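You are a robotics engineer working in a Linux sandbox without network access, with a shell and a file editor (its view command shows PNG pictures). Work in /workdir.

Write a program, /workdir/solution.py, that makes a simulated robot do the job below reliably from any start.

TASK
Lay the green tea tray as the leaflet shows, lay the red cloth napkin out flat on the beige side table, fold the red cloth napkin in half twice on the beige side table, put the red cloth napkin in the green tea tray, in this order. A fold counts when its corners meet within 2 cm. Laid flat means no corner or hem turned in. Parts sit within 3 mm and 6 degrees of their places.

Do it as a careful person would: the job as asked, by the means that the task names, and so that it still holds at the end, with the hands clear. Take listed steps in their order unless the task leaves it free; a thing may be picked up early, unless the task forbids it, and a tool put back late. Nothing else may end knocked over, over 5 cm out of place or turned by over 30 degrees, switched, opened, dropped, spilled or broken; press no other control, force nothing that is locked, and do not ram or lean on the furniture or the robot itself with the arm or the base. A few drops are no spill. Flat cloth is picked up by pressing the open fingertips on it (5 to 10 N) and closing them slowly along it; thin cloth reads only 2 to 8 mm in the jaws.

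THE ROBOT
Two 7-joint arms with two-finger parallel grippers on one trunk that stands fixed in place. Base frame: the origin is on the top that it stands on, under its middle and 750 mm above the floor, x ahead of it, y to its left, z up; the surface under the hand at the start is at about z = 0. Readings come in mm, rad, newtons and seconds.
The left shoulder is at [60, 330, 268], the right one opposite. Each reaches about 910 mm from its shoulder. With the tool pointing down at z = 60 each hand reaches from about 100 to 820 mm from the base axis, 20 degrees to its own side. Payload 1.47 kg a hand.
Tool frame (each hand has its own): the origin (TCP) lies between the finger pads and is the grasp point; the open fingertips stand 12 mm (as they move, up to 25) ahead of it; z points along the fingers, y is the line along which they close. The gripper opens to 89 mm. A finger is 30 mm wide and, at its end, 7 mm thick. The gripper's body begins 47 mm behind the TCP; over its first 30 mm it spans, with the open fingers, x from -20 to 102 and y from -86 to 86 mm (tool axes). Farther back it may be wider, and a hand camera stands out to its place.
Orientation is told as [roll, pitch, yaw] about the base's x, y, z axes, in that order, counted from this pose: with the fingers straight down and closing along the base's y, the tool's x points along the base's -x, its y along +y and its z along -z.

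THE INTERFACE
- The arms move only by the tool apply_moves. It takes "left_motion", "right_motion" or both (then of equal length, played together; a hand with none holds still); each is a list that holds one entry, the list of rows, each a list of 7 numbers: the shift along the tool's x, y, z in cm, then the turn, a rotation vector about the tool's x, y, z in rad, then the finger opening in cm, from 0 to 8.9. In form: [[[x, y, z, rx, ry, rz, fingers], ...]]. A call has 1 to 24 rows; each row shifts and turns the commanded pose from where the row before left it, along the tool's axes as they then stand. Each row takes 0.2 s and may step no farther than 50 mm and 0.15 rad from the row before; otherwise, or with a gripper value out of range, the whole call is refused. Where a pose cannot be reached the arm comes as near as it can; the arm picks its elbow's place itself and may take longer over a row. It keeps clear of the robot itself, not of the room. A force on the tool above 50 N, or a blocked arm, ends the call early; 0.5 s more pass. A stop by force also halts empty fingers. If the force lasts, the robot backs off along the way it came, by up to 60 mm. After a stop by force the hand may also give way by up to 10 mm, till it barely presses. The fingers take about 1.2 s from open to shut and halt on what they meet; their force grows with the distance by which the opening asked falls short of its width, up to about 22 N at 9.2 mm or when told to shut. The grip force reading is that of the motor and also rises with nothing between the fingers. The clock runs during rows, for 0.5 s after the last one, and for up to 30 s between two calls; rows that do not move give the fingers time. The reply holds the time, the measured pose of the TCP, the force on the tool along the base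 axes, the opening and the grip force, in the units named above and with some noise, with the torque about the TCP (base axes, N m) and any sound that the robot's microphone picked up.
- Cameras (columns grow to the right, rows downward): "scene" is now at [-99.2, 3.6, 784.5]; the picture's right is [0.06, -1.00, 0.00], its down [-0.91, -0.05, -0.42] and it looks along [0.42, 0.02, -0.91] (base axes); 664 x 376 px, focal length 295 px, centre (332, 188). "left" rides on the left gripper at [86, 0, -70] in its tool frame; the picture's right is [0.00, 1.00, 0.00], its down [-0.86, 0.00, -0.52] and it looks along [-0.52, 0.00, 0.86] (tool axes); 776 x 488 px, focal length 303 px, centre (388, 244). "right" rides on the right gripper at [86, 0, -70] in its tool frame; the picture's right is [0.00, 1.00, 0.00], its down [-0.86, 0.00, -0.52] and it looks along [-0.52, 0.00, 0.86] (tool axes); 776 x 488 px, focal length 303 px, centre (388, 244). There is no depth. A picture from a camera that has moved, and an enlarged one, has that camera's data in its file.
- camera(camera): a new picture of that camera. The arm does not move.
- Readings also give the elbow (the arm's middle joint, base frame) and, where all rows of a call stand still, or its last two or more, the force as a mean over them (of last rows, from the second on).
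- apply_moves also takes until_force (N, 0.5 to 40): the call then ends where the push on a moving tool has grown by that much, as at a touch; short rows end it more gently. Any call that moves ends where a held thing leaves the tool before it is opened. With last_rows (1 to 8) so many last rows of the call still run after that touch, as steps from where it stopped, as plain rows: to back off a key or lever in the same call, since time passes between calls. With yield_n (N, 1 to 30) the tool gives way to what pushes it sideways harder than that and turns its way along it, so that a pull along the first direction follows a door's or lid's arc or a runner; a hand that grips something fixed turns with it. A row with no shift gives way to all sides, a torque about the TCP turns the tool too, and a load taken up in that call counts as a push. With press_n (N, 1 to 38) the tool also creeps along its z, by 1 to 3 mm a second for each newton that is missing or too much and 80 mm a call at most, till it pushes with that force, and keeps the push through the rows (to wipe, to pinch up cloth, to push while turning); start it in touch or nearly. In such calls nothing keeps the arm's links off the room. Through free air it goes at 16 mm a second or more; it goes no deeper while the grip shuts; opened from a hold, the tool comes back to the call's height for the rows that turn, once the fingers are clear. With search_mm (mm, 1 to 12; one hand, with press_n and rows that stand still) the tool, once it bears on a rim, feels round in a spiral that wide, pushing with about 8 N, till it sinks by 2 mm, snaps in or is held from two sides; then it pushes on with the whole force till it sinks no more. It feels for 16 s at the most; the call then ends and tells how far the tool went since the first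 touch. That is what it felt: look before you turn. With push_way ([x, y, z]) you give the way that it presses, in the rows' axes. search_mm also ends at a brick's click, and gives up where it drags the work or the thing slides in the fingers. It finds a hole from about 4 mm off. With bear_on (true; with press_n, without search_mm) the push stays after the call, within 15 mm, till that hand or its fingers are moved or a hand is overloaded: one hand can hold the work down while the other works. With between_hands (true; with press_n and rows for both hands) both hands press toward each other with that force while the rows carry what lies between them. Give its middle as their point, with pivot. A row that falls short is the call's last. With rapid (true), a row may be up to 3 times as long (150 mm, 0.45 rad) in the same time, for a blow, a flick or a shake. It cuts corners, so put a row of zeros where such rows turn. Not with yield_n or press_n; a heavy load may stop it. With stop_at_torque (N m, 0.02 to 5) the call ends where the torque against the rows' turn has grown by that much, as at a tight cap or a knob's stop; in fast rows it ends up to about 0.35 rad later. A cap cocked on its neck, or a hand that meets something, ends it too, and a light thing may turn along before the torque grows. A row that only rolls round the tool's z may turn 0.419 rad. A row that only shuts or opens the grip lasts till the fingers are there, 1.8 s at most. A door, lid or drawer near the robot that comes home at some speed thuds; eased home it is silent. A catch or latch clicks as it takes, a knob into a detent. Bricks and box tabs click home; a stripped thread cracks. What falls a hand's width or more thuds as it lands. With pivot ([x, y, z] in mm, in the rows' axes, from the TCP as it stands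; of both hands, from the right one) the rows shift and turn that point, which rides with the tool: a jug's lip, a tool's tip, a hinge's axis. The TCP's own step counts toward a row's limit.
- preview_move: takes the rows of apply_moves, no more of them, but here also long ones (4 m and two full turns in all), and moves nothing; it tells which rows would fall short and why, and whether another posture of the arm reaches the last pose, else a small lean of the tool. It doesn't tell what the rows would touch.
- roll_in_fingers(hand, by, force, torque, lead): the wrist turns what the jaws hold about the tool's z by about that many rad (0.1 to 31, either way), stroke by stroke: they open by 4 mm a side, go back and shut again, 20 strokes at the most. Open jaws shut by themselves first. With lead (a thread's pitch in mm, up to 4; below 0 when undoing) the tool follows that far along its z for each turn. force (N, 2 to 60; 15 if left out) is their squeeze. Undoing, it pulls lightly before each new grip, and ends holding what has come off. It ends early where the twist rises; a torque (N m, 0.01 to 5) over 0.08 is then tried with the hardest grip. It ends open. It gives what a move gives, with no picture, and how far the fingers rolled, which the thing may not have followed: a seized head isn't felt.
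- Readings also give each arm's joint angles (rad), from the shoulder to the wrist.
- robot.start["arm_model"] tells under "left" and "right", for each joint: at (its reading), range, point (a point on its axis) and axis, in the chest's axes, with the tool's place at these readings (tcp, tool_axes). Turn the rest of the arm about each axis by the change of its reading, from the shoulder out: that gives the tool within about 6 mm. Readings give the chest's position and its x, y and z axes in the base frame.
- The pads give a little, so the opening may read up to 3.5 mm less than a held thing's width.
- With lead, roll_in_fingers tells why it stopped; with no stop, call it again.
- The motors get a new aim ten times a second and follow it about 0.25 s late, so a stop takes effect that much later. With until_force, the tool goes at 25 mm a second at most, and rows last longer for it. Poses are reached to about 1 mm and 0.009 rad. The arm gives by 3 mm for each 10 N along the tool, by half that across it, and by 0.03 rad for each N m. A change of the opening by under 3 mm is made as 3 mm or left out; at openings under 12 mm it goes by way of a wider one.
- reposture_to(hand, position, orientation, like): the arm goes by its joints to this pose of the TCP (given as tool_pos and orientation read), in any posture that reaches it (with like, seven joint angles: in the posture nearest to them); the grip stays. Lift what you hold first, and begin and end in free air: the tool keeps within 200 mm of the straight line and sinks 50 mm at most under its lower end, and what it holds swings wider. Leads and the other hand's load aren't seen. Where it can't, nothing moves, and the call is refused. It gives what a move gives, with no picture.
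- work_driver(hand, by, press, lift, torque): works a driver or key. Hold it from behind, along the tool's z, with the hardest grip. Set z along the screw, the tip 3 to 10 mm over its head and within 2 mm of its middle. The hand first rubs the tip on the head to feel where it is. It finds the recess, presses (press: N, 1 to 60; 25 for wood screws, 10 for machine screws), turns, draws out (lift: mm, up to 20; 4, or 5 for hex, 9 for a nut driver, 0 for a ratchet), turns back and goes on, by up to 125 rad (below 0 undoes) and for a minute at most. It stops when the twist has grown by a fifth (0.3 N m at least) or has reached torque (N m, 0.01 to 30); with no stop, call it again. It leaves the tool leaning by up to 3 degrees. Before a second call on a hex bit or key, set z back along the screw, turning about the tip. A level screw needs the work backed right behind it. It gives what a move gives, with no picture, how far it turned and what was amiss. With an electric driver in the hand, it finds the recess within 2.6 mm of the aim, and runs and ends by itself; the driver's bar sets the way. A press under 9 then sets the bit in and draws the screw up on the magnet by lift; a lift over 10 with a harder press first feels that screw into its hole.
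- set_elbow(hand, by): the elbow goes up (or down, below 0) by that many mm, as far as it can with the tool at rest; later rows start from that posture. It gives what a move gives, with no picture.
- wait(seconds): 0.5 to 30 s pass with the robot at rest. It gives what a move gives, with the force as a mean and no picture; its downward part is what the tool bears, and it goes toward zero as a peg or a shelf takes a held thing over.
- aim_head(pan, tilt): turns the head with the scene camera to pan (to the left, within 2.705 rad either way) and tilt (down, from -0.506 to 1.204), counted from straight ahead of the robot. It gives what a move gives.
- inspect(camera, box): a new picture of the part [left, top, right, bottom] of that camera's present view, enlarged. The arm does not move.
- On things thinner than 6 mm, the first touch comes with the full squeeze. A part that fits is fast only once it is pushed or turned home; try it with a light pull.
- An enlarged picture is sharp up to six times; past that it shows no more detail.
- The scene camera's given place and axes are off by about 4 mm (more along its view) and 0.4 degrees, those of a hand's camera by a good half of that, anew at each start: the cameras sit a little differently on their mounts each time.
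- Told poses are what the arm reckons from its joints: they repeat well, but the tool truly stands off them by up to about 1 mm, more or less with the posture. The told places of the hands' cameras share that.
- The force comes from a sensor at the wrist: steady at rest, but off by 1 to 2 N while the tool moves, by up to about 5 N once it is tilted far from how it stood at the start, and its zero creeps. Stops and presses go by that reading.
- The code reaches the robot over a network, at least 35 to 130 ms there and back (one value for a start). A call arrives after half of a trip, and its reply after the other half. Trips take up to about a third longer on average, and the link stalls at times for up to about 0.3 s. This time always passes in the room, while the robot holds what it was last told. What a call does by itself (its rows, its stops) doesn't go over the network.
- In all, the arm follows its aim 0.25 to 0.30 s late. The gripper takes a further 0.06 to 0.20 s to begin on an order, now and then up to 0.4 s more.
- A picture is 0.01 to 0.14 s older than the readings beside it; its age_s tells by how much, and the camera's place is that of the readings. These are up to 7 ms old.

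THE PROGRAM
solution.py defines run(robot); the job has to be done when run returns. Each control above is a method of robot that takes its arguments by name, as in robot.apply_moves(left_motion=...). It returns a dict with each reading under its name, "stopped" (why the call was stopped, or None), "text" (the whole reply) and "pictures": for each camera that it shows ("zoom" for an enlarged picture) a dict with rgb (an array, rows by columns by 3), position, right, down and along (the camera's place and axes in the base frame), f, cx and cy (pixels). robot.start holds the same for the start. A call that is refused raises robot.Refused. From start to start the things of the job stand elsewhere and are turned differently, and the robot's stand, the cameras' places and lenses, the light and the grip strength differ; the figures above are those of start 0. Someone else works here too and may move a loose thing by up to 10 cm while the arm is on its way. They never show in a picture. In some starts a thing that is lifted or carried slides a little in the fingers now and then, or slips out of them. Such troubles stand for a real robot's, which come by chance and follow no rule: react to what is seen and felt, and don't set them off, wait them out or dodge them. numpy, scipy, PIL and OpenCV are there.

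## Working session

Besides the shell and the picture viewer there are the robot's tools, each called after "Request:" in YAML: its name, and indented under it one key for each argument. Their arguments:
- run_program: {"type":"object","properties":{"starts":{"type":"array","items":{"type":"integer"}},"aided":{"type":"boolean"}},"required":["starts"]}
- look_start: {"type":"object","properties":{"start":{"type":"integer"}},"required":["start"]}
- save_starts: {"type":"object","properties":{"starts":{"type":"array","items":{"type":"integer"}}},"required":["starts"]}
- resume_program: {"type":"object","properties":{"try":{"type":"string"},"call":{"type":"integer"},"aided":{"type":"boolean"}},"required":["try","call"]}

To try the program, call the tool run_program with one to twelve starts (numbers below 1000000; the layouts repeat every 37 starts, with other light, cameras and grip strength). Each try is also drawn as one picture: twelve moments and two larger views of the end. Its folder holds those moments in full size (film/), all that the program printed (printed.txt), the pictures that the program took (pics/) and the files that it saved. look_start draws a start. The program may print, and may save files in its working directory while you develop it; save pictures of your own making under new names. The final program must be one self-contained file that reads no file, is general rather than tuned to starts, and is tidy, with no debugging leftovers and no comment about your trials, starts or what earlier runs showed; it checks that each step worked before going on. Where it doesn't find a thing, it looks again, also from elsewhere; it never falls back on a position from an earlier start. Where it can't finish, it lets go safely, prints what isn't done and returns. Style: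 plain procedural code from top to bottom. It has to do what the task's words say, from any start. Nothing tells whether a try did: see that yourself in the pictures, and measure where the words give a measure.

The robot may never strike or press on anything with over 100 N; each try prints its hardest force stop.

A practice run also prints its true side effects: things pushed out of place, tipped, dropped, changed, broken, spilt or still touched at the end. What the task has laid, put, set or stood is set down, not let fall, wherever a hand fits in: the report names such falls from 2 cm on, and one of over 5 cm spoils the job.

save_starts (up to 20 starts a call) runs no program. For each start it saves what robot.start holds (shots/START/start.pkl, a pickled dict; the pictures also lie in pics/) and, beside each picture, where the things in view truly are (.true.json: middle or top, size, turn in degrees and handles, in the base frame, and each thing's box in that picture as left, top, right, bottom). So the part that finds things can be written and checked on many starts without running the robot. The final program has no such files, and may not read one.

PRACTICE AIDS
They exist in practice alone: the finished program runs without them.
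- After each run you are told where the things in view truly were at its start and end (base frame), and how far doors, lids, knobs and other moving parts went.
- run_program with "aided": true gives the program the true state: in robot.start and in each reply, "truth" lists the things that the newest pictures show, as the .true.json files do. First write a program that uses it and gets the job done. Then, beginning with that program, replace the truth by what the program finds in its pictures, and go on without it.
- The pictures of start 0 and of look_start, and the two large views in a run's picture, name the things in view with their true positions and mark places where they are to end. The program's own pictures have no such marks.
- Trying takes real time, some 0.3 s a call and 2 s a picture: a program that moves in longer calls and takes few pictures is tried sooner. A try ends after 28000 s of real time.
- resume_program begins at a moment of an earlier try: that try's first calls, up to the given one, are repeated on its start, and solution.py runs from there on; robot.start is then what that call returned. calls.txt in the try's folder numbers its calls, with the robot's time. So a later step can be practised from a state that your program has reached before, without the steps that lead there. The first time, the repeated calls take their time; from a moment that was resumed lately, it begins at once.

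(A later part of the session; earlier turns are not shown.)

```bash
cd /workdir && cat src/base.py src/arm.py
```

```text
import time

import cv2
import numpy as np
from scipy import ndimage
from scipy.optimize import least_squares
from scipy.spatial.transform import Rotation

HANDS = ("left", "right")
SHOULDER = {"left": np.array([60.0, 330.0]), "right": np.array([60.0, -330.0])}
DOWN = np.diag([-1.0, 1.0, -1.0])
OPEN = 89.0
PARTS = {
    "pot": {"rims": ((27.0, 48.0), (25.0, 48.0)), "height": 48.0, "width": 54.0, "tips": 20.0, "sink": 0.0, "seat": 0.0},
    "lid": {"rims": ((28.0, 9.0),), "height": 30.0, "width": 16.0, "tips": 16.0, "sink": 7.0, "on": "pot", "seat": 41.0},
    "holder": {"rims": ((30.0, 15.0), (22.5, 15.0)), "height": 15.0, "width": 60.0, "tips": 8.5, "sink": 0.0, "seat": 0.0},
    "beaker": {"rims": ((27.8, 76.0), (25.5, 76.0)), "height": 76.0, "width": 55.0, "tips": 50.0, "sink": 11.0, "on": "holder", "seat": 5.0},
}
RING = ((36.55, 0.0), (34.25, 0.0))
RING_PITCH = 78.9
SPOKE = np.linspace(-6.0, 6.0, 97)
RING_AHEAD = 107.5
TRAY = (157.5, 125.0)
TRAY_FLOOR = 4.0
FOREARM = (78.0, 48.0)
SETTING = (("pot", 1), ("lid", 1), ("holder", 0), ("holder", 2), ("beaker", 0), ("beaker", 2))
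HOVER = 140.0
REACH = 670.0
now = {"wood": {}, "mount": {}, "parts": [], "laid": [], "cloth": []}


def rot(v):
    return Rotation.from_rotvec(v).as_matrix()


def rotvec(m):
    return Rotation.from_matrix(m).as_rotvec()


def wrap(a):
    return (a + np.pi) % (2 * np.pi) - np.pi


def unit(v):
    v = np.asarray(v, float)
    return v / (np.linalg.norm(v) + 1e-12)


def heading(a):
    return np.array([np.cos(a), np.sin(a)])


def at(xy, z):
    return np.array([xy[0], xy[1], z], float)


def pairs(items):
    return zip(items[:-1], items[1:])


def call(name, **args):
    reply = getattr(now["robot"], name)(**args)
    now["reply"] = {**now["reply"], **reply}
    return reply


def position(hand):
    return np.array(now["reply"][hand + "_tool_pos"], float)


def attitude(hand):
    return Rotation.from_euler("xyz", now["reply"][hand + "_orientation"]).as_matrix() @ DOWN


def width(hand):
    return now["reply"][hand + "_gripper_width"]


def force(hand):
    return np.array(now["reply"][hand + "_wrist_force"], float)


def azimuth(hand, p):
    d = np.asarray(p)[:2] - SHOULDER[hand]
    return np.arctan2(d[1], d[0])


def tool(yaw, lean=(0.0, 0.0)):
    """Tool axes for a hand that points down, turned by yaw, then leant by a level rotation vector."""
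    return rot([lean[0], lean[1], 0.0]) @ rot([0.0, 0.0, yaw]) @ DOWN


def yaw_and_lean(hand):
    r = attitude(hand)
    axis = np.cross([0.0, 0.0, -1.0], r[:, 2])
    lean = unit(axis) * np.arccos(np.clip(-r[2, 2], -1, 1))
    level = rot(-lean) @ r
    return np.arctan2(-level[1, 0], -level[0, 0]), lean[:2]


def twist(hand, p, yaw):
    """How far the wrist is from its stop: both 0 and 2 pi are out of range."""
    return (azimuth(hand, p) - yaw) % (2 * np.pi)


def joints(hand):
    return np.array(now["reply"][hand + "_joint angles"], float)


def skeleton(hand, angles):
    """For given joint angles: a point on each joint's axis, the axes, and the tool's place and axes."""
    model = now["arm"][hand]
    turned, shift, points, axes = np.eye(3), np.zeros(3), [], []
    for point, axis, change in zip(model["point"], model["axis"], np.asarray(angles) - model["at"]):
        points.append(turned @ point + shift)
        axes.append(turned @ axis)
        turn = rot(unit(axes[-1]) * change)
        turned, shift = turn @ turned, turn @ (shift - points[-1]) + points[-1]
    return np.array(points) + now["chest"], np.array(axes), turned @ model["tcp"] + shift + now["chest"], turned @ model["tool_axes"]


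def plan(hand, stops):
    """Unwrapped states [x, y, z, yaw, lean x, lean y, opening], from the present one through the stops."""
    p = position(hand)
    yaw, lean = yaw_and_lean(hand)
    wrist = now["reply"][hand + "_joint angles"][6]
    w = np.pi + (wrist if hand == "right" else -wrist)
    yaw = azimuth(hand, p) - w + wrap(yaw - azimuth(hand, p) + w)
    states = [np.array([*p, yaw, *lean, now["grip"][hand]])]
    for stop in stops:
        s = states[-1].copy()
        s[:3] = stop.get("p", s[:3])
        if "yaw" in stop:
            s[3] = azimuth(hand, s) - twist(hand, s, stop["yaw"])
        s[3] += stop.get("turn", 0.0)
        s[4:6] = stop.get("lean", s[4:6])
        s[6] = stop.get("grip", s[6])
        states.append(s)
    return states


def rows_for(hand, states):
    rows = []
    for a, b in pairs(states):
        ra, rb = tool(a[3], a[4:6]), tool(b[3], b[4:6])
        rows.append([*(ra.T @ (b[:3] - a[:3]) / 10), *rotvec(ra.T @ rb), b[6] / 10])
    return [[float(v) for v in row] for row in rows]


def move(paths, step=45.0, **options):
    """Move one hand or both through lists of stops (dicts of p, yaw, lean, grip, step, rows)."""
    plans = {h: plan(h, stops) for h, stops in paths.items()}
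    tracks = {h: [plans[h][0]] for h in plans}
    for k in range(max(len(s) for s in paths.values())):
        count = 1
        for h, stops in paths.items():
            if k < len(stops):
                d = plans[h][k + 1] - plans[h][k]
                turn = np.hypot(d[3], np.linalg.norm(d[4:6]))
                count = max(count, np.linalg.norm(d[:3]) / stops[k].get("step", step), turn / 0.14, stops[k].get("rows", 1))
        count = int(np.ceil(count - 1e-6))
        for h in plans:
            a, b = plans[h][min(k, len(paths[h]))], plans[h][min(k + 1, len(paths[h]))]
            tracks[h] += [a + (b - a) * (i + 1) / count for i in range(count)]
    rows = {h: rows_for(h, tracks[h]) for h in plans}
    total = len(next(iter(rows.values())))
    for i in range(0, total, 24):
        reply = call("apply_moves", **{h + "_motion": [rows[h][i:i + 24]] for h in rows}, **options)
        for h in rows:
            now["grip"][h] = float(tracks[h][min(i + 24, total)][6])
        if reply["stopped"]:
            break
    return reply


def go(hand, step=45.0, options=None, **stop):
    return move({hand: [stop]}, step, **(options or {}))


def picture(camera):
    return as_mounted(camera, call("camera", camera=camera)["pictures"][camera])


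def as_mounted(camera, pic):
    return remounted({**pic, "camera": camera}, now["mount"].get(camera, np.zeros(6)))


def project(pic, points):
    d = np.asarray(points, float) - pic["position"]
    depth = np.maximum(d @ pic["along"], 1e-3)
    return np.stack([pic["cx"] + pic["f"] * (d @ pic["right"]) / depth, pic["cy"] + pic["f"] * (d @ pic["down"]) / depth], -1)


def rays(pic, pixels):
    pixels = np.asarray(pixels, float)
    u, v = (pixels[..., :1] - pic["cx"]) / pic["f"], (pixels[..., 1:] - pic["cy"]) / pic["f"]
    return u * pic["right"] + v * pic["down"] + pic["along"]


def on_plane(pic, pixels, z=0.0):
    d = rays(pic, pixels)
    return pic["position"] + d * ((z - pic["position"][2]) / d[..., 2:])


def zoom(camera, pic, points, margin=8):
    uv = project(pic, points)
    h, w = pic["rgb"].shape[:2]
    lo, hi = np.maximum(uv.min(0) - margin, 0), np.minimum(uv.max(0) + margin, [w, h])
    return as_mounted(camera, call("inspect", camera=camera, box=[int(v) for v in (*lo, *hi)])["pictures"]["zoom"])


def begin(robot):
    now.update(robot=robot, reply=robot.start, arm=robot.start["arm_model"], chest=np.array(robot.start["chest position"], float))
    now["grip"] = {h: OPEN if width(h) > 85 else (0.0 if robot.start[h + "_grip_force"] > 5 else width(h)) for h in HANDS}


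# ---------------------------------------------------------------- the arms in the room

def tips_ahead(gap):
    """How far the fingertips stand ahead of the TCP at an opening."""
    return 25.7 - 55.0 * (1 - np.sqrt(1 - ((gap / 2 - 8) / 55.0) ** 2))


def reach(hand, p):
    return np.linalg.norm(np.asarray(p)[:2] - SHOULDER[hand])


def reach_at(z):
    """How far from its shoulder a hand that points down reaches at a height."""
    return 76.0 + np.sqrt(649.0 ** 2 - (z - 21.0) ** 2)


def turnable(hand, p, yaw, margin=0.3):
    return margin < twist(hand, p, yaw) < 2 * np.pi - margin


def wrist_travel(hand, p, yaw):
    return abs(twist(hand, p, yaw) - twist(hand, position(hand), yaw_and_lean(hand)[0]))


def easy_yaw(hand, p, wish=None):
    """A yaw at p that the wrist can take: near a wish if there is one, and with little turning."""
    yaws = [y for y in np.arange(-np.pi, np.pi, 0.05) if turnable(hand, p, y, 0.5)]
    return min(yaws, key=lambda y: (0 if wish is None else abs(wrap(y - wish))) + 0.1 * wrist_travel(hand, p, y))


def follow(hand, angles, p, axes, swing=0.0):
    """The least change of the joints toward a nearby pose, with a swing of the elbow that leaves the tool alone."""
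    points, pivots, tcp, tool_axes = skeleton(hand, angles)
    jacobian = np.vstack([np.cross(pivots, tcp - points).T / 300, pivots.T])
    idle = np.linalg.svd(jacobian)[2][-1]
    sideways = np.cross(pivots[:3], points[3] - points[:3]).T @ idle[:3] @ np.cross([0, 0, 1], tcp - points[0])
    error = np.r_[(p - tcp) / 300, rotvec(axes @ tool_axes.T)]
    return angles + np.linalg.pinv(jacobian, 0.02) @ error + swing * np.sign(sideways) * idle


def ease(hand, angles):
    """How well an arm stands: its forearm off the side wall, its elbow upright and its joints off their stops."""
    points, pivots, tcp, _ = skeleton(hand, angles)
    wall = now["table"][1][1] - (points[3][1] + FOREARM[0] * pivots[3][1] + FOREARM[1])
    aside = (points[3] - points[0])[:2] @ heading(azimuth(hand, tcp) + np.pi / 2)
    return min(wall, 25.0) - 0.05 * abs(aside) - 4 * abs(angles[2]) - 100 * max(abs(angles[6]) - 2.95, 0)


def mind_elbow(hand, stops, enough=20.0, sway=None):
    """Before a move: swing the elbow to where the whole way through the stops is easiest. Returns whether it did."""
    track = []
    for a, b in pairs(plan(hand, stops)):
        track += list(np.linspace(a, b, int(max(np.linalg.norm(b[:3] - a[:3]) / 50, abs(b[3] - a[3]) / 0.3)) + 2)[1:])

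    def merit(angles):
        values = []
        for s in track:
            angles = follow(hand, angles, s[:3], tool(s[3], s[4:6]))
            values.append(ease(hand, angles))
        return min(values)

    start = joints(hand)
    _, _, p, axes = skeleton(hand, start)
    sway = sway or 4 + 0.15 * max(p[2] - 80, 0)
    choices = [(merit(start) + 4, None)]
    for swing in (-0.2, 0.2) if choices[0][0] < enough + 4 else ():
        angles = start
        for k in range(1, 9):
            angles = follow(hand, follow(hand, angles, p, axes, swing), p, axes)
            if np.linalg.norm(skeleton(hand, (start + angles) / 2)[2] - p) > sway or ease(hand, angles) < min(ease(hand, start), 5):
                break
            choices.append((merit(angles) - 0.2 * k, angles))
    angles = max(choices, key=lambda c: c[0])[1]
    note("elbow", hand, choices[0][0] - 4, max(c[0] for c in choices), position(hand), start, angles) if angles is not None or choices[0][0] < 12 else 0
    if angles is not None:
        call("reposture_to", hand=hand, position=position(hand).tolist(), orientation=now["reply"][hand + "_orientation"], like=angles.tolist())
    return angles is not None


def glide(paths, step=35.0):
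    """Move one hand or both stop by stop, setting an elbow anew where the next stretch asks for it."""
    for k in range(len(next(iter(paths.values())))):
        for hand, stops in paths.items():
            for _ in range(3):
                if not mind_elbow(hand, stops[k:k + 2], enough=10.0, sway=5.0):
                    break
        if move({hand: stops[k:k + 1] for hand, stops in paths.items()}, step)["stopped"]:
            return False
    return True


def straighten(hand):
    """Bring an elbow that leans far to one side back over the arm."""
    angles = joints(hand)
    if abs(angles[2]) > 1.3 and abs(angles[1]) > 0.5:
        side = 1 if hand == "right" else -1
        spot = np.array([460.0, -260.0 * side, 440.0])
        wrist = 2.3 * np.sign(angles[6])
        yaw = wrap(azimuth(hand, spot) - np.pi - side * wrist)
        rise(hand, spot[2])
        like = [side * azimuth(hand, spot), -0.2, 0.0, 1.7, 0.0, 1.6, wrist]
        call("reposture_to", hand=hand, position=spot.tolist(), orientation=[0.0, 0.0, float(yaw)], like=[float(v) for v in like])


def obstacles(but=None):
    """Everything that a hand might meet, as rows of x, y, radius and height."""
    lo, hi = now["table"]
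    rows = [(*p["foot"][:2], 31.0, p["foot"][2] + PARTS[p["kind"]]["height"]) for p in now["parts"] + now["laid"] if p is not but]
    rows += [(*xy, 8.0, 60.0) for xy in now["cloth"]]
    rows += [(hi[0] + 15, y, 15.0, 2000.0) for y in np.arange(lo[1], hi[1], 15)]
    rows += [(x, hi[1] + 15, 15.0, 2000.0) for x in np.arange(-100, hi[0], 15)]
    rows += [(*SHOULDER[h], 70.0, 330.0) for h in HANDS]
    if "row" in now:
        x, y = now["row"][:2]
        rows += [(x + 70 + 0.36 * z, y + d, 5.0, z + 25) for z in range(0, 260, 25) for d in range(-280, 290, 15)]
        rows += [(x - RING_AHEAD + a * TRAY[0], y + b * TRAY[1], 6.0, 20.0) for t in np.linspace(-1, 1, 25) for a, b in ((t, 1), (t, -1), (1, t), (-1, t))]
    return np.array(rows)


def room(p, yaw, gap, things):
    """The least level distance between a hand that points down and the things that reach up to it."""
    local = (things[:, :2] - p[:2]) @ tool(yaw)[:2, :2]
    boxes = ((-15, 15, gap / 2 + 9, -25), (-18, 18, gap / 2 + 28, 5), (-25, 104, 88, 42), (-42, 104, 88, 75), (-78, 104, 88, 100))
    least = 100.0
    for back, front, half, rise in boxes:
        tall = things[:, 3] > p[2] + rise
        dx = np.maximum(back - local[tall, 0], local[tall, 0] - front)
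        dy = abs(local[tall, 1]) - half
        distance = np.hypot(np.maximum(dx, 0), np.maximum(dy, 0)) + np.minimum(np.maximum(dx, dy), 0)
        least = np.min(distance - things[tall, 2], initial=least)
    return least


def roomy_yaw(hand, p, gap, things):
    yaws = [y for y in np.arange(-np.pi, np.pi, 0.1) if turnable(hand, p, y, 0.4)]
    return max(yaws, key=lambda y: min(room(p, y, gap, things), 25.0) - 2.5 * wrist_travel(hand, p, y))


def route(hand, p, yaw, **stop):
    """Stops on the way to a pose; near the walls and the leaflet the hand draws back and does its turning in the open."""
    here, things = position(hand), obstacles()
    things = things[things[:, 3] > min(here[2], p[2]) + 42]
    direct = [dict(stop, p=p, yaw=yaw)]
    a, b = plan(hand, direct)
    rooms = [room(s[:3], s[3], OPEN, things) for s in np.linspace(a, b, 16)]
    if min(rooms) > min(rooms[0] - 3, rooms[-1] - 3, 20):
        return direct
    hi = now["table"][1]
    x_most = min(hi[0] - 190, now["row"][0] - 80 if "row" in now else hi[0])
    opens = [np.clip(q, [290, -2000, 0], [x_most if q[1] < hi[1] - 480 else hi[0] - 190, hi[1] - 160, 2000]) for q in (here, p)]
    opens[0][0] = opens[1][0] = min(opens[0][0], opens[1][0])
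    return [{"p": opens[0]}, dict(stop, p=opens[1], turn=b[3] - a[3]), {"p": p}]


def travel(hand, p, yaw, then=(), **stop):
    """Go through free air to a pose, with the elbow set for the way there and for the stops that are to follow."""
    stop.setdefault("lean", (0.0, 0.0))
    for _ in range(2):
        mind_elbow(hand, route(hand, p, yaw, **stop) + list(then))
        before = width(hand)
        move({hand: route(hand, p, yaw, **stop)})
        if np.linalg.norm(position(hand) - p) < 6 or ("grip" not in stop and width(hand) < before - 3):
            return
    raise RuntimeError(f"the {hand} arm is held up on its way")


def rise(hand, z):
    if position(hand)[2] < z - 3:
        go(hand, p=at(position(hand), z))


def park(hand):
    """Take a hand out of the other's way and out of the head camera's sight of the table's middle."""
    spot = np.array([400.0, min(now["table"][1][1] - 190, 520.0), 320.0]) if hand == "left" else np.array([330.0, -470.0, 320.0])
    if np.linalg.norm(position(hand) - spot) > 10:
        rise(hand, HOVER)
        travel(hand, spot, easy_yaw(hand, spot))


def take_turn(hand):
    """Park the other hand, so that this one has the table to itself."""
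    park("left" if hand == "right" else "right")
```

```bash
cd /workdir && cat exp.py && cat lib.py && cat src/cloth.py src/dev.py && cat show.py own.py side.sh
```

```text
def run(robot):
    resume(robot, (372, -434))
    call("aim_head", pan=0.1, tilt=1.0)
    c = corners()
    p, way = middle(c)
    park("left")
    pinch2({"right": p}, {"right": way + np.pi}, {"right": 38.0})
    u = heading(way - np.pi / 2)
    for k, (x, z) in enumerate(((0, 125), (70, 130), (140, 115), (200, 80), (250, 55), (290, 52))):
        glide({"right": [{"p": at(p + x * u, z)}]}, 20)
        keep(f"p_hang{k}", zoom("scene", picture("scene"), box3(p + 120 * u, 200, 0, 100)))
        nap("hang")
    go("right", grip=22.0, rows=2)
    move({"right": [{"p": position("right") + at(25 * u, 25), "step": 12}, {"p": position("right") + at(25 * u, 100)}]})
    look("p2", (450, -100))
    print(now["reply"]["clock"])


def look(name, c=(400, 66)):
    keep(name, overview(c))
    return nap(name)


def peek(name):
    keep(name, picture("scene"))
    return nap(name)


def corners():
    picture("scene")
    return np.array(truth("napkin")[0]["own_corners"])


def pinch2(points, yaws, gaps, floor=0.0, press=7.0):
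    hands = list(points)
    for h in hands:
        rise(h, 80)
        travel(h, at(points[h], max(80, min(position(h)[2], 120))), yaws[h], then=[{"p": at(points[h], 27)}], grip=gaps[h])
    for k in range(3):
        move({h: [{"p": at(points[h], floor + tips_ahead(gaps[h]) + 12), "step": 25}] for h in hands})
        for h in hands:
            go(h, p=at(points[h], floor + tips_ahead(gaps[h]) - 6), step=3, options={"until_force": 3.0})
        move({h: [{"rows": 3}] for h in hands}, press_n=press)
        move({h: [{"grip": 12.0, "rows": 8}] for h in hands}, press_n=press)
        move({h: [{"grip": 0.0, "rows": 1}] for h in hands}, press_n=press)
        move({h: [{"p": at(points[h], floor + 42), "step": 8}] for h in hands})
        print("pinched", {h: (width(h), now["reply"][h + "_grip_force"], position(h).tolist()) for h in hands}, now["reply"]["clock"])
        hands = [h for h in hands if width(h) < 1]
        if not hands:
            return True
        gaps = {h: gaps[h] + 6 for h in hands}
        move({h: [{"grip": gaps[h]}] for h in hands})


def spot(c, i, j, u, v):
    k = [n for n in ((i + 1) % 4, (i - 1) % 4) if n != j][0]
    a = unit((c[j] - c[i])[:2])
    b = np.array([-a[1], a[0]])
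    b = b * np.sign(b @ (c[k] - c[i])[:2])
    return c[i][:2] + u * a + v * b


def spread(name, s, path=((-150, 320), (-90, 255), (0, 150), (90, 75), (150, 55), (150, 30)), cx=410, cy=60):
    points = {h: position(h)[:2] for h in HANDS}
    d = points["left"] - points["right"]
    turn = wrap(np.pi / 2 - np.arctan2(d[1], d[0]))
    half = np.linalg.norm(d) / 2
    x0 = cx - s * 150
    glide({h: [{"p": at(points[h], 90)}] for h in HANDS})
    for h in HANDS:
        keep(name + "_own_" + h, picture(h))
    glide({h: [{"p": at(points[h], 180)}, {"p": [(x0 + points[h][0]) / 2, cy + k * half, 300], "turn": turn}, {"p": [x0, cy + k * half, 365]}] for h, k in zip(HANDS, (1, -1))})
    L = stretch(400)
    print("taut", L, position("left"), position("right"), width("left"), width("right"))
    peek(name + "_taut")
    half = L / 2 - 4
    glide({h: [{"p": [cx + s * x, cy + k * half, z]} for x, z in path] for h, k in zip(HANDS, (1, -1))}, 25)
    print(position("left"), position("right"))
    peek(name + "_laid")


def arc(starts, ends, turns, leans, height=115.0, low=34.0, n=6):
    paths = {}
    for h in starts:
        stops = []
        for k in range(1, n + 1):
            t = k / n
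            s = (1 - np.cos(np.pi * t)) / 2
            stops.append({"p": at(starts[h] + (ends[h] - starts[h]) * s, low + height * np.sin(np.pi * t)), "turn": turns[h] / n, "lean": np.array(leans[h]) * t})
        paths[h] = stops
    return glide(paths, 25)


def inward(c, i):
    return np.arctan2(*(unit(c[(i + 1) % 4] - c[i]) + unit(c[i - 1] - c[i]))[1::-1])


def own(name, h, box=(238, 130, 538, 370)):
    keep(name, call("inspect", camera=h, box=list(box))["pictures"]["zoom"])


def plough(tag, h, p, yaw, gap, thick=0.0, press=5.0):
    """thick > 0: the finger on the tool's -y side stands on cloth that thick"""
    axis = tool(yaw)[:2, 0]
    lean = lambda g: axis * thick / (max(g, 14) + 7)
    rise(h, 80)
    travel(h, at(p, 80), yaw, then=[{"p": at(p, 27)}], grip=gap, lean=lean(gap))
    go(h, p=at(p, tips_ahead(gap) + 12), step=25)
    go(h, p=at(p, tips_ahead(gap) - 6), step=3, options={"until_force": 3.0})
    go(h, rows=3, options={"press_n": press})
    print(tag, "torque", now["reply"][h + "_torque"])
    own(tag + "0", h)
    for k, g in enumerate((0.66 * gap, 0.33 * gap)):
        go(h, grip=g, lean=lean(g), rows=4, options={"press_n": press})
        say(tag, h)
        print(tag, "torque", now["reply"][h + "_torque"])
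        own(tag + str(k + 1), h)
    go(h, grip=0.0, rows=1, options={"press_n": press})
    go(h, p=at(p, 70), step=12, lean=(0, 0))
    say(tag, h)
    own(tag + "3", h)
    keep(tag + "4", zoom("scene", picture("scene"), box3(p, 60, 0, 60)))
    nap(tag)


def side(name, h, p, yaw, lean=0.6):
    """a low view of a point"""
    back = tool(yaw)[:2, 0]
    travel(h, at(np.asarray(p) + 130 * back, 90), yaw, lean=lean * np.array([-back[1], back[0]]), grip=OPEN)
    pic = picture(h)
    keep(name, zoom(h, pic, box3(p, 45, 0, 40)))
    nap(name)


def fold1(name, s, path, lean=0.0, bias=0.0, gap=36.0):
    a, b = np.array([462.0, 229.0]), np.array([428.0, -76.0])
    u = unit(a - b)
    yaw = np.arctan2(u[1], u[0])
    shift = -s * bias * heading(yaw - np.pi / 2)
    pts = {"left": a - 12 * u + shift, "right": b + 12 * u + shift}
    pinch2(pts, {"left": yaw - np.pi, "right": yaw}, {"left": gap, "right": gap})
    half = np.linalg.norm(pts["left"] - pts["right"]) / 2
    x0 = 470 - s * 90
    glide({h: [{"p": at(pts[h], 120)}, {"p": [x0, 60 + k * half, 205], "turn": np.pi / 2 - yaw}] for h, k in zip(HANDS, (1, -1))}, 25)
    L = stretch(330)
    peek(name + "_hang")
    half = L / 2 - 3
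    glide({h: [{"p": [x0 + s * x, 60 + k * half, z], "lean": (0, s * lean * t)} for x, z, t in path] for h, k in zip(HANDS, (1, -1))}, 25)
    peek(name + "_laid")
    move({h: [{"grip": 22.0, "rows": 2}] for h in HANDS})
    move({h: [{"p": position(h) + [s * 25, 0, 25], "step": 12}, {"p": position(h) + [s * 25, 0, 100], "lean": (0, 0)}] for h in HANDS})
    return look(name)


def fold2(name, p, yaw, s, path, lean=0.0, gap=40.0):
    park("left")
    pinch2({"right": p}, {"right": yaw}, {"right": gap})
    x0 = 440 - s * 90
    glide({"right": [{"p": at(p, 120)}, {"p": at(p, 205)}, {"p": [x0, 20, 205], "yaw": np.pi / 2}]}, 25)
    keep(name + "_hang", zoom("scene", picture("scene"), box3((x0, 20), 120, 20, 220)))
    nap("hang")
    glide({"right": [{"p": [x0 + s * x, 20, z], "lean": (0, s * lean * t)} for x, z, t in path]}, 25)
    peek(name + "_laid")
    go("right", grip=22.0, rows=2)
    move({"right": [{"p": position("right") + [s * 25, 0, 25], "step": 12}, {"p": position("right") + [s * 25, 0, 100], "lean": (0, 0)}]})
    return look(name)


def middle(c, bias=0.0):
    a, b = (c[1] + c[2])[:2] / 2, (c[0] + c[3])[:2] / 2
    u = unit(a - b)
    n = np.array([u[1], -u[0]])
    n = n * np.sign(n @ (np.array(truth("napkin")[0]["centre"][:2]) - a))
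    return (a + b) / 2 + 70 * n + bias * u, np.arctan2(n[1], n[0])


# ---------------------------------------------------------------- the napkin

PINCH_GAP = 36.0
PINCH_Z = 27.0


def pinch(hand, xy, floor=0.0, gap=PINCH_GAP, press=7.0):
    """From above a point of the cloth: press the open fingertips on it and close them along it."""
    z = floor + tips_ahead(gap) + 1.5
    move({hand: [{"p": at(xy, position(hand)[2]), "grip": gap}, {"p": at(xy, z + 14), "step": 25}]})
    go(hand, p=at(xy, z - 8), step=3, options={"until_force": 4.0})
    go(hand, rows=2, options={"press_n": press})
    go(hand, grip=0.0, rows=3, options={"press_n": press})
    return width(hand)


def overview(centre):
    """A picture by the left hand's camera from high above a point."""
    take_turn("left")
    rise("left", HOVER)
    spot = np.array([np.clip(centre[0], 390, 480), min(centre[1] + 25, now["table"][1][1] - 190), 320.0])
    travel("left", spot, -np.pi / 2, lean=(0.35, 0.0), grip=OPEN)
    return picture("left")


def release(hands, gap=40.0):
    move({h: [{"grip": gap, "rows": 2}] for h in hands})
    move({h: [{"p": position(h) + [0, 0, 25], "step": 10}, {"p": at(position(h), HOVER)}] for h in hands})


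def stretch(most):
    """Draw the hands apart until the cloth between them is taut; returns how far apart they then are."""
    left, right = position("left"), position("right")
    way, span = unit(left - right), np.linalg.norm(left - right)
    more = way * (most - span) / 2
    move({"left": [{"p": left + more}], "right": [{"p": right - more}]}, 5.0, until_force=2.5)
    return np.linalg.norm(position("left") - position("right"))

def truth(name):
    return [t for t in now["reply"].get("truth", []) if name in t["name"]]


def box3(c, r, z0, z1):
    return [[c[0] + a, c[1] + b, z] for a in (-r, r) for b in (-r, r) for z in (z0, z1)]


def say(tag, hand):
    r = now["reply"]
    print(tag, "t", r["clock"], hand[0], r[hand + "_tool_pos"], r[hand + "_orientation"], "F", r[hand + "_wrist_force"], "w", width(hand), r[hand + "_grip_force"], r["stopped"] or "")


def nap(tag=""):
    t = truth("napkin")
    if not t:
        print(tag, "napkin not seen"); return None
    t = t[0]
    print(tag, "nap", np.array(t["own_corners"]).astype(int).tolist(), "top", t["top_z"], "open", t["lies_open"], {k: v for k, v in t.items() if k not in ("name", "centre", "corners", "top_z", "own_corners", "lies_open", "box")})
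    return np.array(t["own_corners"])


def keep(name, pic, **more):
    import pickle
    pickle.dump(dict(pic=pic, truth=now["reply"].get("truth"), reply={k: v for k, v in now["reply"].items() if k != "pictures"}, **more), open(name + ".pkl", "wb"))
    return pic


def note(*a):
    np.set_printoptions(precision=2, suppress=True, linewidth=200)
    with open("log.txt", "a") as f:
        print(round(now["reply"]["clock"]), *[round(float(x), 2) if isinstance(x, (float, np.floating)) else x for x in a], file=f)


def check(kind, foot, extra):
    t = [t for t in now["reply"].get("truth", []) if t["name"].endswith(kind)]
    if t:
        t = min(t, key=lambda t: np.linalg.norm(np.array(t["centre"][:2]) - foot[:2]))
        note("  true", kind, foot, "err", foot[:2] - t["centre"][:2], t["foot_top_z"], "tilt", t["tilt"], extra)


def check_held(hand, kind, offset):
    keep(f"held_{kind}_{round(now['reply']['clock'])}", picture(hand), offset=offset)
    check(kind, position(hand) + attitude(hand) @ offset, "held")


_call = call


def call(name, **args):
    r = _call(name, **args)
    if r.get("stopped") and "as much as was asked" not in r["stopped"]:
        note("STOP", name, r["stopped"])
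    odd = [l for l in r["text"].split("\n") if not l.startswith(("clock", "left_", "right_", "chest", "head pan", "left joints", "right joints")) and not any(w in l for w in ("hardest press", "stops so far", "as much as was asked", "stopped in row"))]
    if odd and name not in ("camera", "inspect") and odd != now.get("odd"):
        note("TEXT", name, odd)
        now["odd"] = odd
    if "left_elbow" in r:
        import json
        with open("joints.txt", "a") as f:
            print(json.dumps([name, r["clock"]] + [r[h + k] for h in HANDS for k in ("_tool_pos", "_orientation", "_joint angles", "_elbow", "_wrist_force", "_gripper_width")]), file=f)
    return r


ARM = {'left': {'at': [0.4222, -0.42883, -0.11886, 2.28394, -0.05358, 1.28578, -2.81679], 'range': [[-3.05433, 3.05433], [-2.02458, 2.05949], [-3.05433, 3.05433], [-0.05236, 3.15905], [-3.05433, 3.05433], [-1.65806, 3.10669], [-3.05433, 3.05433]], 'point': [[60.0, 330.0, 0.0], [60.0, 330.0, 0.0], [-51.1, 379.9, 266.5], [-5.4, 366.2, 288.2], [327.6, 256.9, 265.6], [327.6, 256.9, 265.6], [399.4, 232.5, 168.5]], 'axis': [[0.0, 0.0, -1.0], [0.4098, 0.9122, 0.0], [0.3793, -0.1704, -0.9094], [0.3086, 0.9499, -0.0493], [-0.9079, 0.3096, 0.2827], [0.3233, 0.9463, 0.0021], [0.0008, -0.0025, 1.0]], 'slides': [False, False, False, False, False, False, False], 'tcp': [399.3, 232.9, 18.7], 'tool_axes': [[-1.0, 0.0044, 0.0008], [0.0044, 1.0, 0.0025], [-0.0008, 0.0025, -1.0]]}, 'right': {'at': [0.89658, -0.35483, -0.25552, 2.15094, -0.08849, 1.33745, -2.46423], 'range': [[-3.05433, 3.05433], [-2.02458, 2.05949], [-3.05433, 3.05433], [-0.05236, 3.15905], [-3.05433, 3.05433], [-1.65806, 3.10669], [-3.05433, 3.05433]], 'point': [[60.0, -330.0, 0.0], [60.0, -330.0, 0.0], [-3.6, -409.5, 274.8], [36.5, -380.6, 292.4], [314.5, -166.0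, 287.8], [314.5, -166.0, 287.8], [373.5, -118.4, 190.6]], 'axis': [[0.0, 0.0, 1.0], [-0.7812, 0.6243, 0.0], [-0.2169, -0.2714, 0.9377], [-0.6078, 0.7892, 0.0878], [0.7578, 0.6095, -0.2328], [-0.6264, 0.7795, 0.0019], [-0.0024, 0.0005, -1.0]], 'slides': [False, False, False, False, False, False, False], 'tcp': [373.1, -118.3, 40.8], 'tool_axes': [[-1.0, 0.0005, 0.0024], [0.0005, 1.0, 0.0005], [-0.0024, 0.0005, -1.0]]}}


def resume(robot, tray):
    now.update(robot=robot, reply=robot.start, arm=ARM, chest=np.array([0.0, 0.0, 268.0]))
    if "left_tool_pos" not in robot.start:
        call("wait", seconds=0.5)
    now["grip"] = {h: OPEN if width(h) > 85 else (0.0 if now["reply"][h + "_grip_force"] > 5 else width(h)) for h in HANDS}
    now["table"] = np.array([tray[0] - 415.0, tray[1] - 260]), np.array([tray[0] + 362.0, tray[1] + 915])
    now["row"] = np.array([tray[0] + 107.5, tray[1], 0.0])
    now["laid"] = [{"kind": k, "ring": r, "foot": seat(k, r), "off": np.zeros(2)} for k, r in SETTING]


def top_view(name, centre, half=300):
    pic = keep(name, zoom("scene", picture("scene"), box3(centre, half, 0, 20)))
    return nap(name)
from util import *
import sys,os
# show.py cols half res glob...   rectified napkin views with true corners
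cols,half,res=int(sys.argv[1]),float(sys.argv[2]),float(sys.argv[3])
pats=sys.argv[4:]
last=max(glob.glob('runs/*'),key=os.path.getmtime)
fs=[f for p in pats for f in sorted(glob.glob(p if '/' in p else f'{last}/{p}.pkl'),key=os.path.getmtime if 0 else None)]
ims=[]
for f in fs:
    d=pickle.load(open(f,'rb')); pic=d['pic']; t=[t for t in d['truth'] or [] if 'napkin' in t['name']]
    c=np.array(t[0]['centre']) if t else on_plane(pic,[pic['rgb'].shape[1]/2,pic['rgb'].shape[0]/2])
    im=rect(pic,c,2,half,res).copy()
    for i,p in enumerate(t[0]['own_corners'] if t else []):
        q=on_plane(pic,project(pic,p),2); u,v=int((half-(q[1]-c[1]))/res),int((half-(q[0]-c[0]))/res); cv2.circle(im,(u,v),4,(0,255,255),1); cv2.putText(im,f'{i}:{int(p[2])}',(u+4,v),0,.45,(0,0,255),1)
    cv2.putText(im,f.split('_start')[-1][:-4],(3,14),0,.5,(255,0,255),1)
    ims.append(im)
save('a',grid(ims,cols))
from util import *
import sys,os
# own.py cols names...  : centre crops of raw pictures, appended below v/a.png when first arg starts with +
last=max(glob.glob('runs/*'),key=os.path.getmtime)
add=sys.argv[1].startswith('+'); cols=int(sys.argv[1])
fs=[f for p in sys.argv[2:] for f in sorted(glob.glob(p if '/' in p else f'{last}/{p}.pkl'))]
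ims=[]
for f in fs:
    im=pickle.load(open(f,'rb'))['pic']['rgb']
    if im.shape[1]==776 and not os.environ.get('FULL'): im=im[130:430,228:548]
    im=cv2.resize(im,None,fx=300/im.shape[0],fy=300/im.shape[0],interpolation=cv2.INTER_AREA); cv2.putText(im,f.split('/')[-1][:-4],(3,14),0,.5,(255,0,255),1); ims.append(im)
rows=[np.hstack(ims[i:i+cols]) for i in range(0,len(ims),cols)]; g=grid(rows,1)
if add:
    a=cv2.imread('v/a.png')[:,:,::-1]; w=max(a.shape[1],g.shape[1])
    g=np.vstack([np.pad(x,((0,0),(0,w-x.shape[1]),(0,0))) for x in (a,g)])
save('a',g)
#!/bin/bash
# summary of newest run's logs
p=${1:-$(ls -dt runs/* | head -1 | cut -d_ -f1)}
for d in ${p}_start*; do echo "== $d"; grep -E "${G:-STOP|TEXT|LOST|failed|calibrated}" $d/log.txt | cut -c1-${W:-200}; done
```

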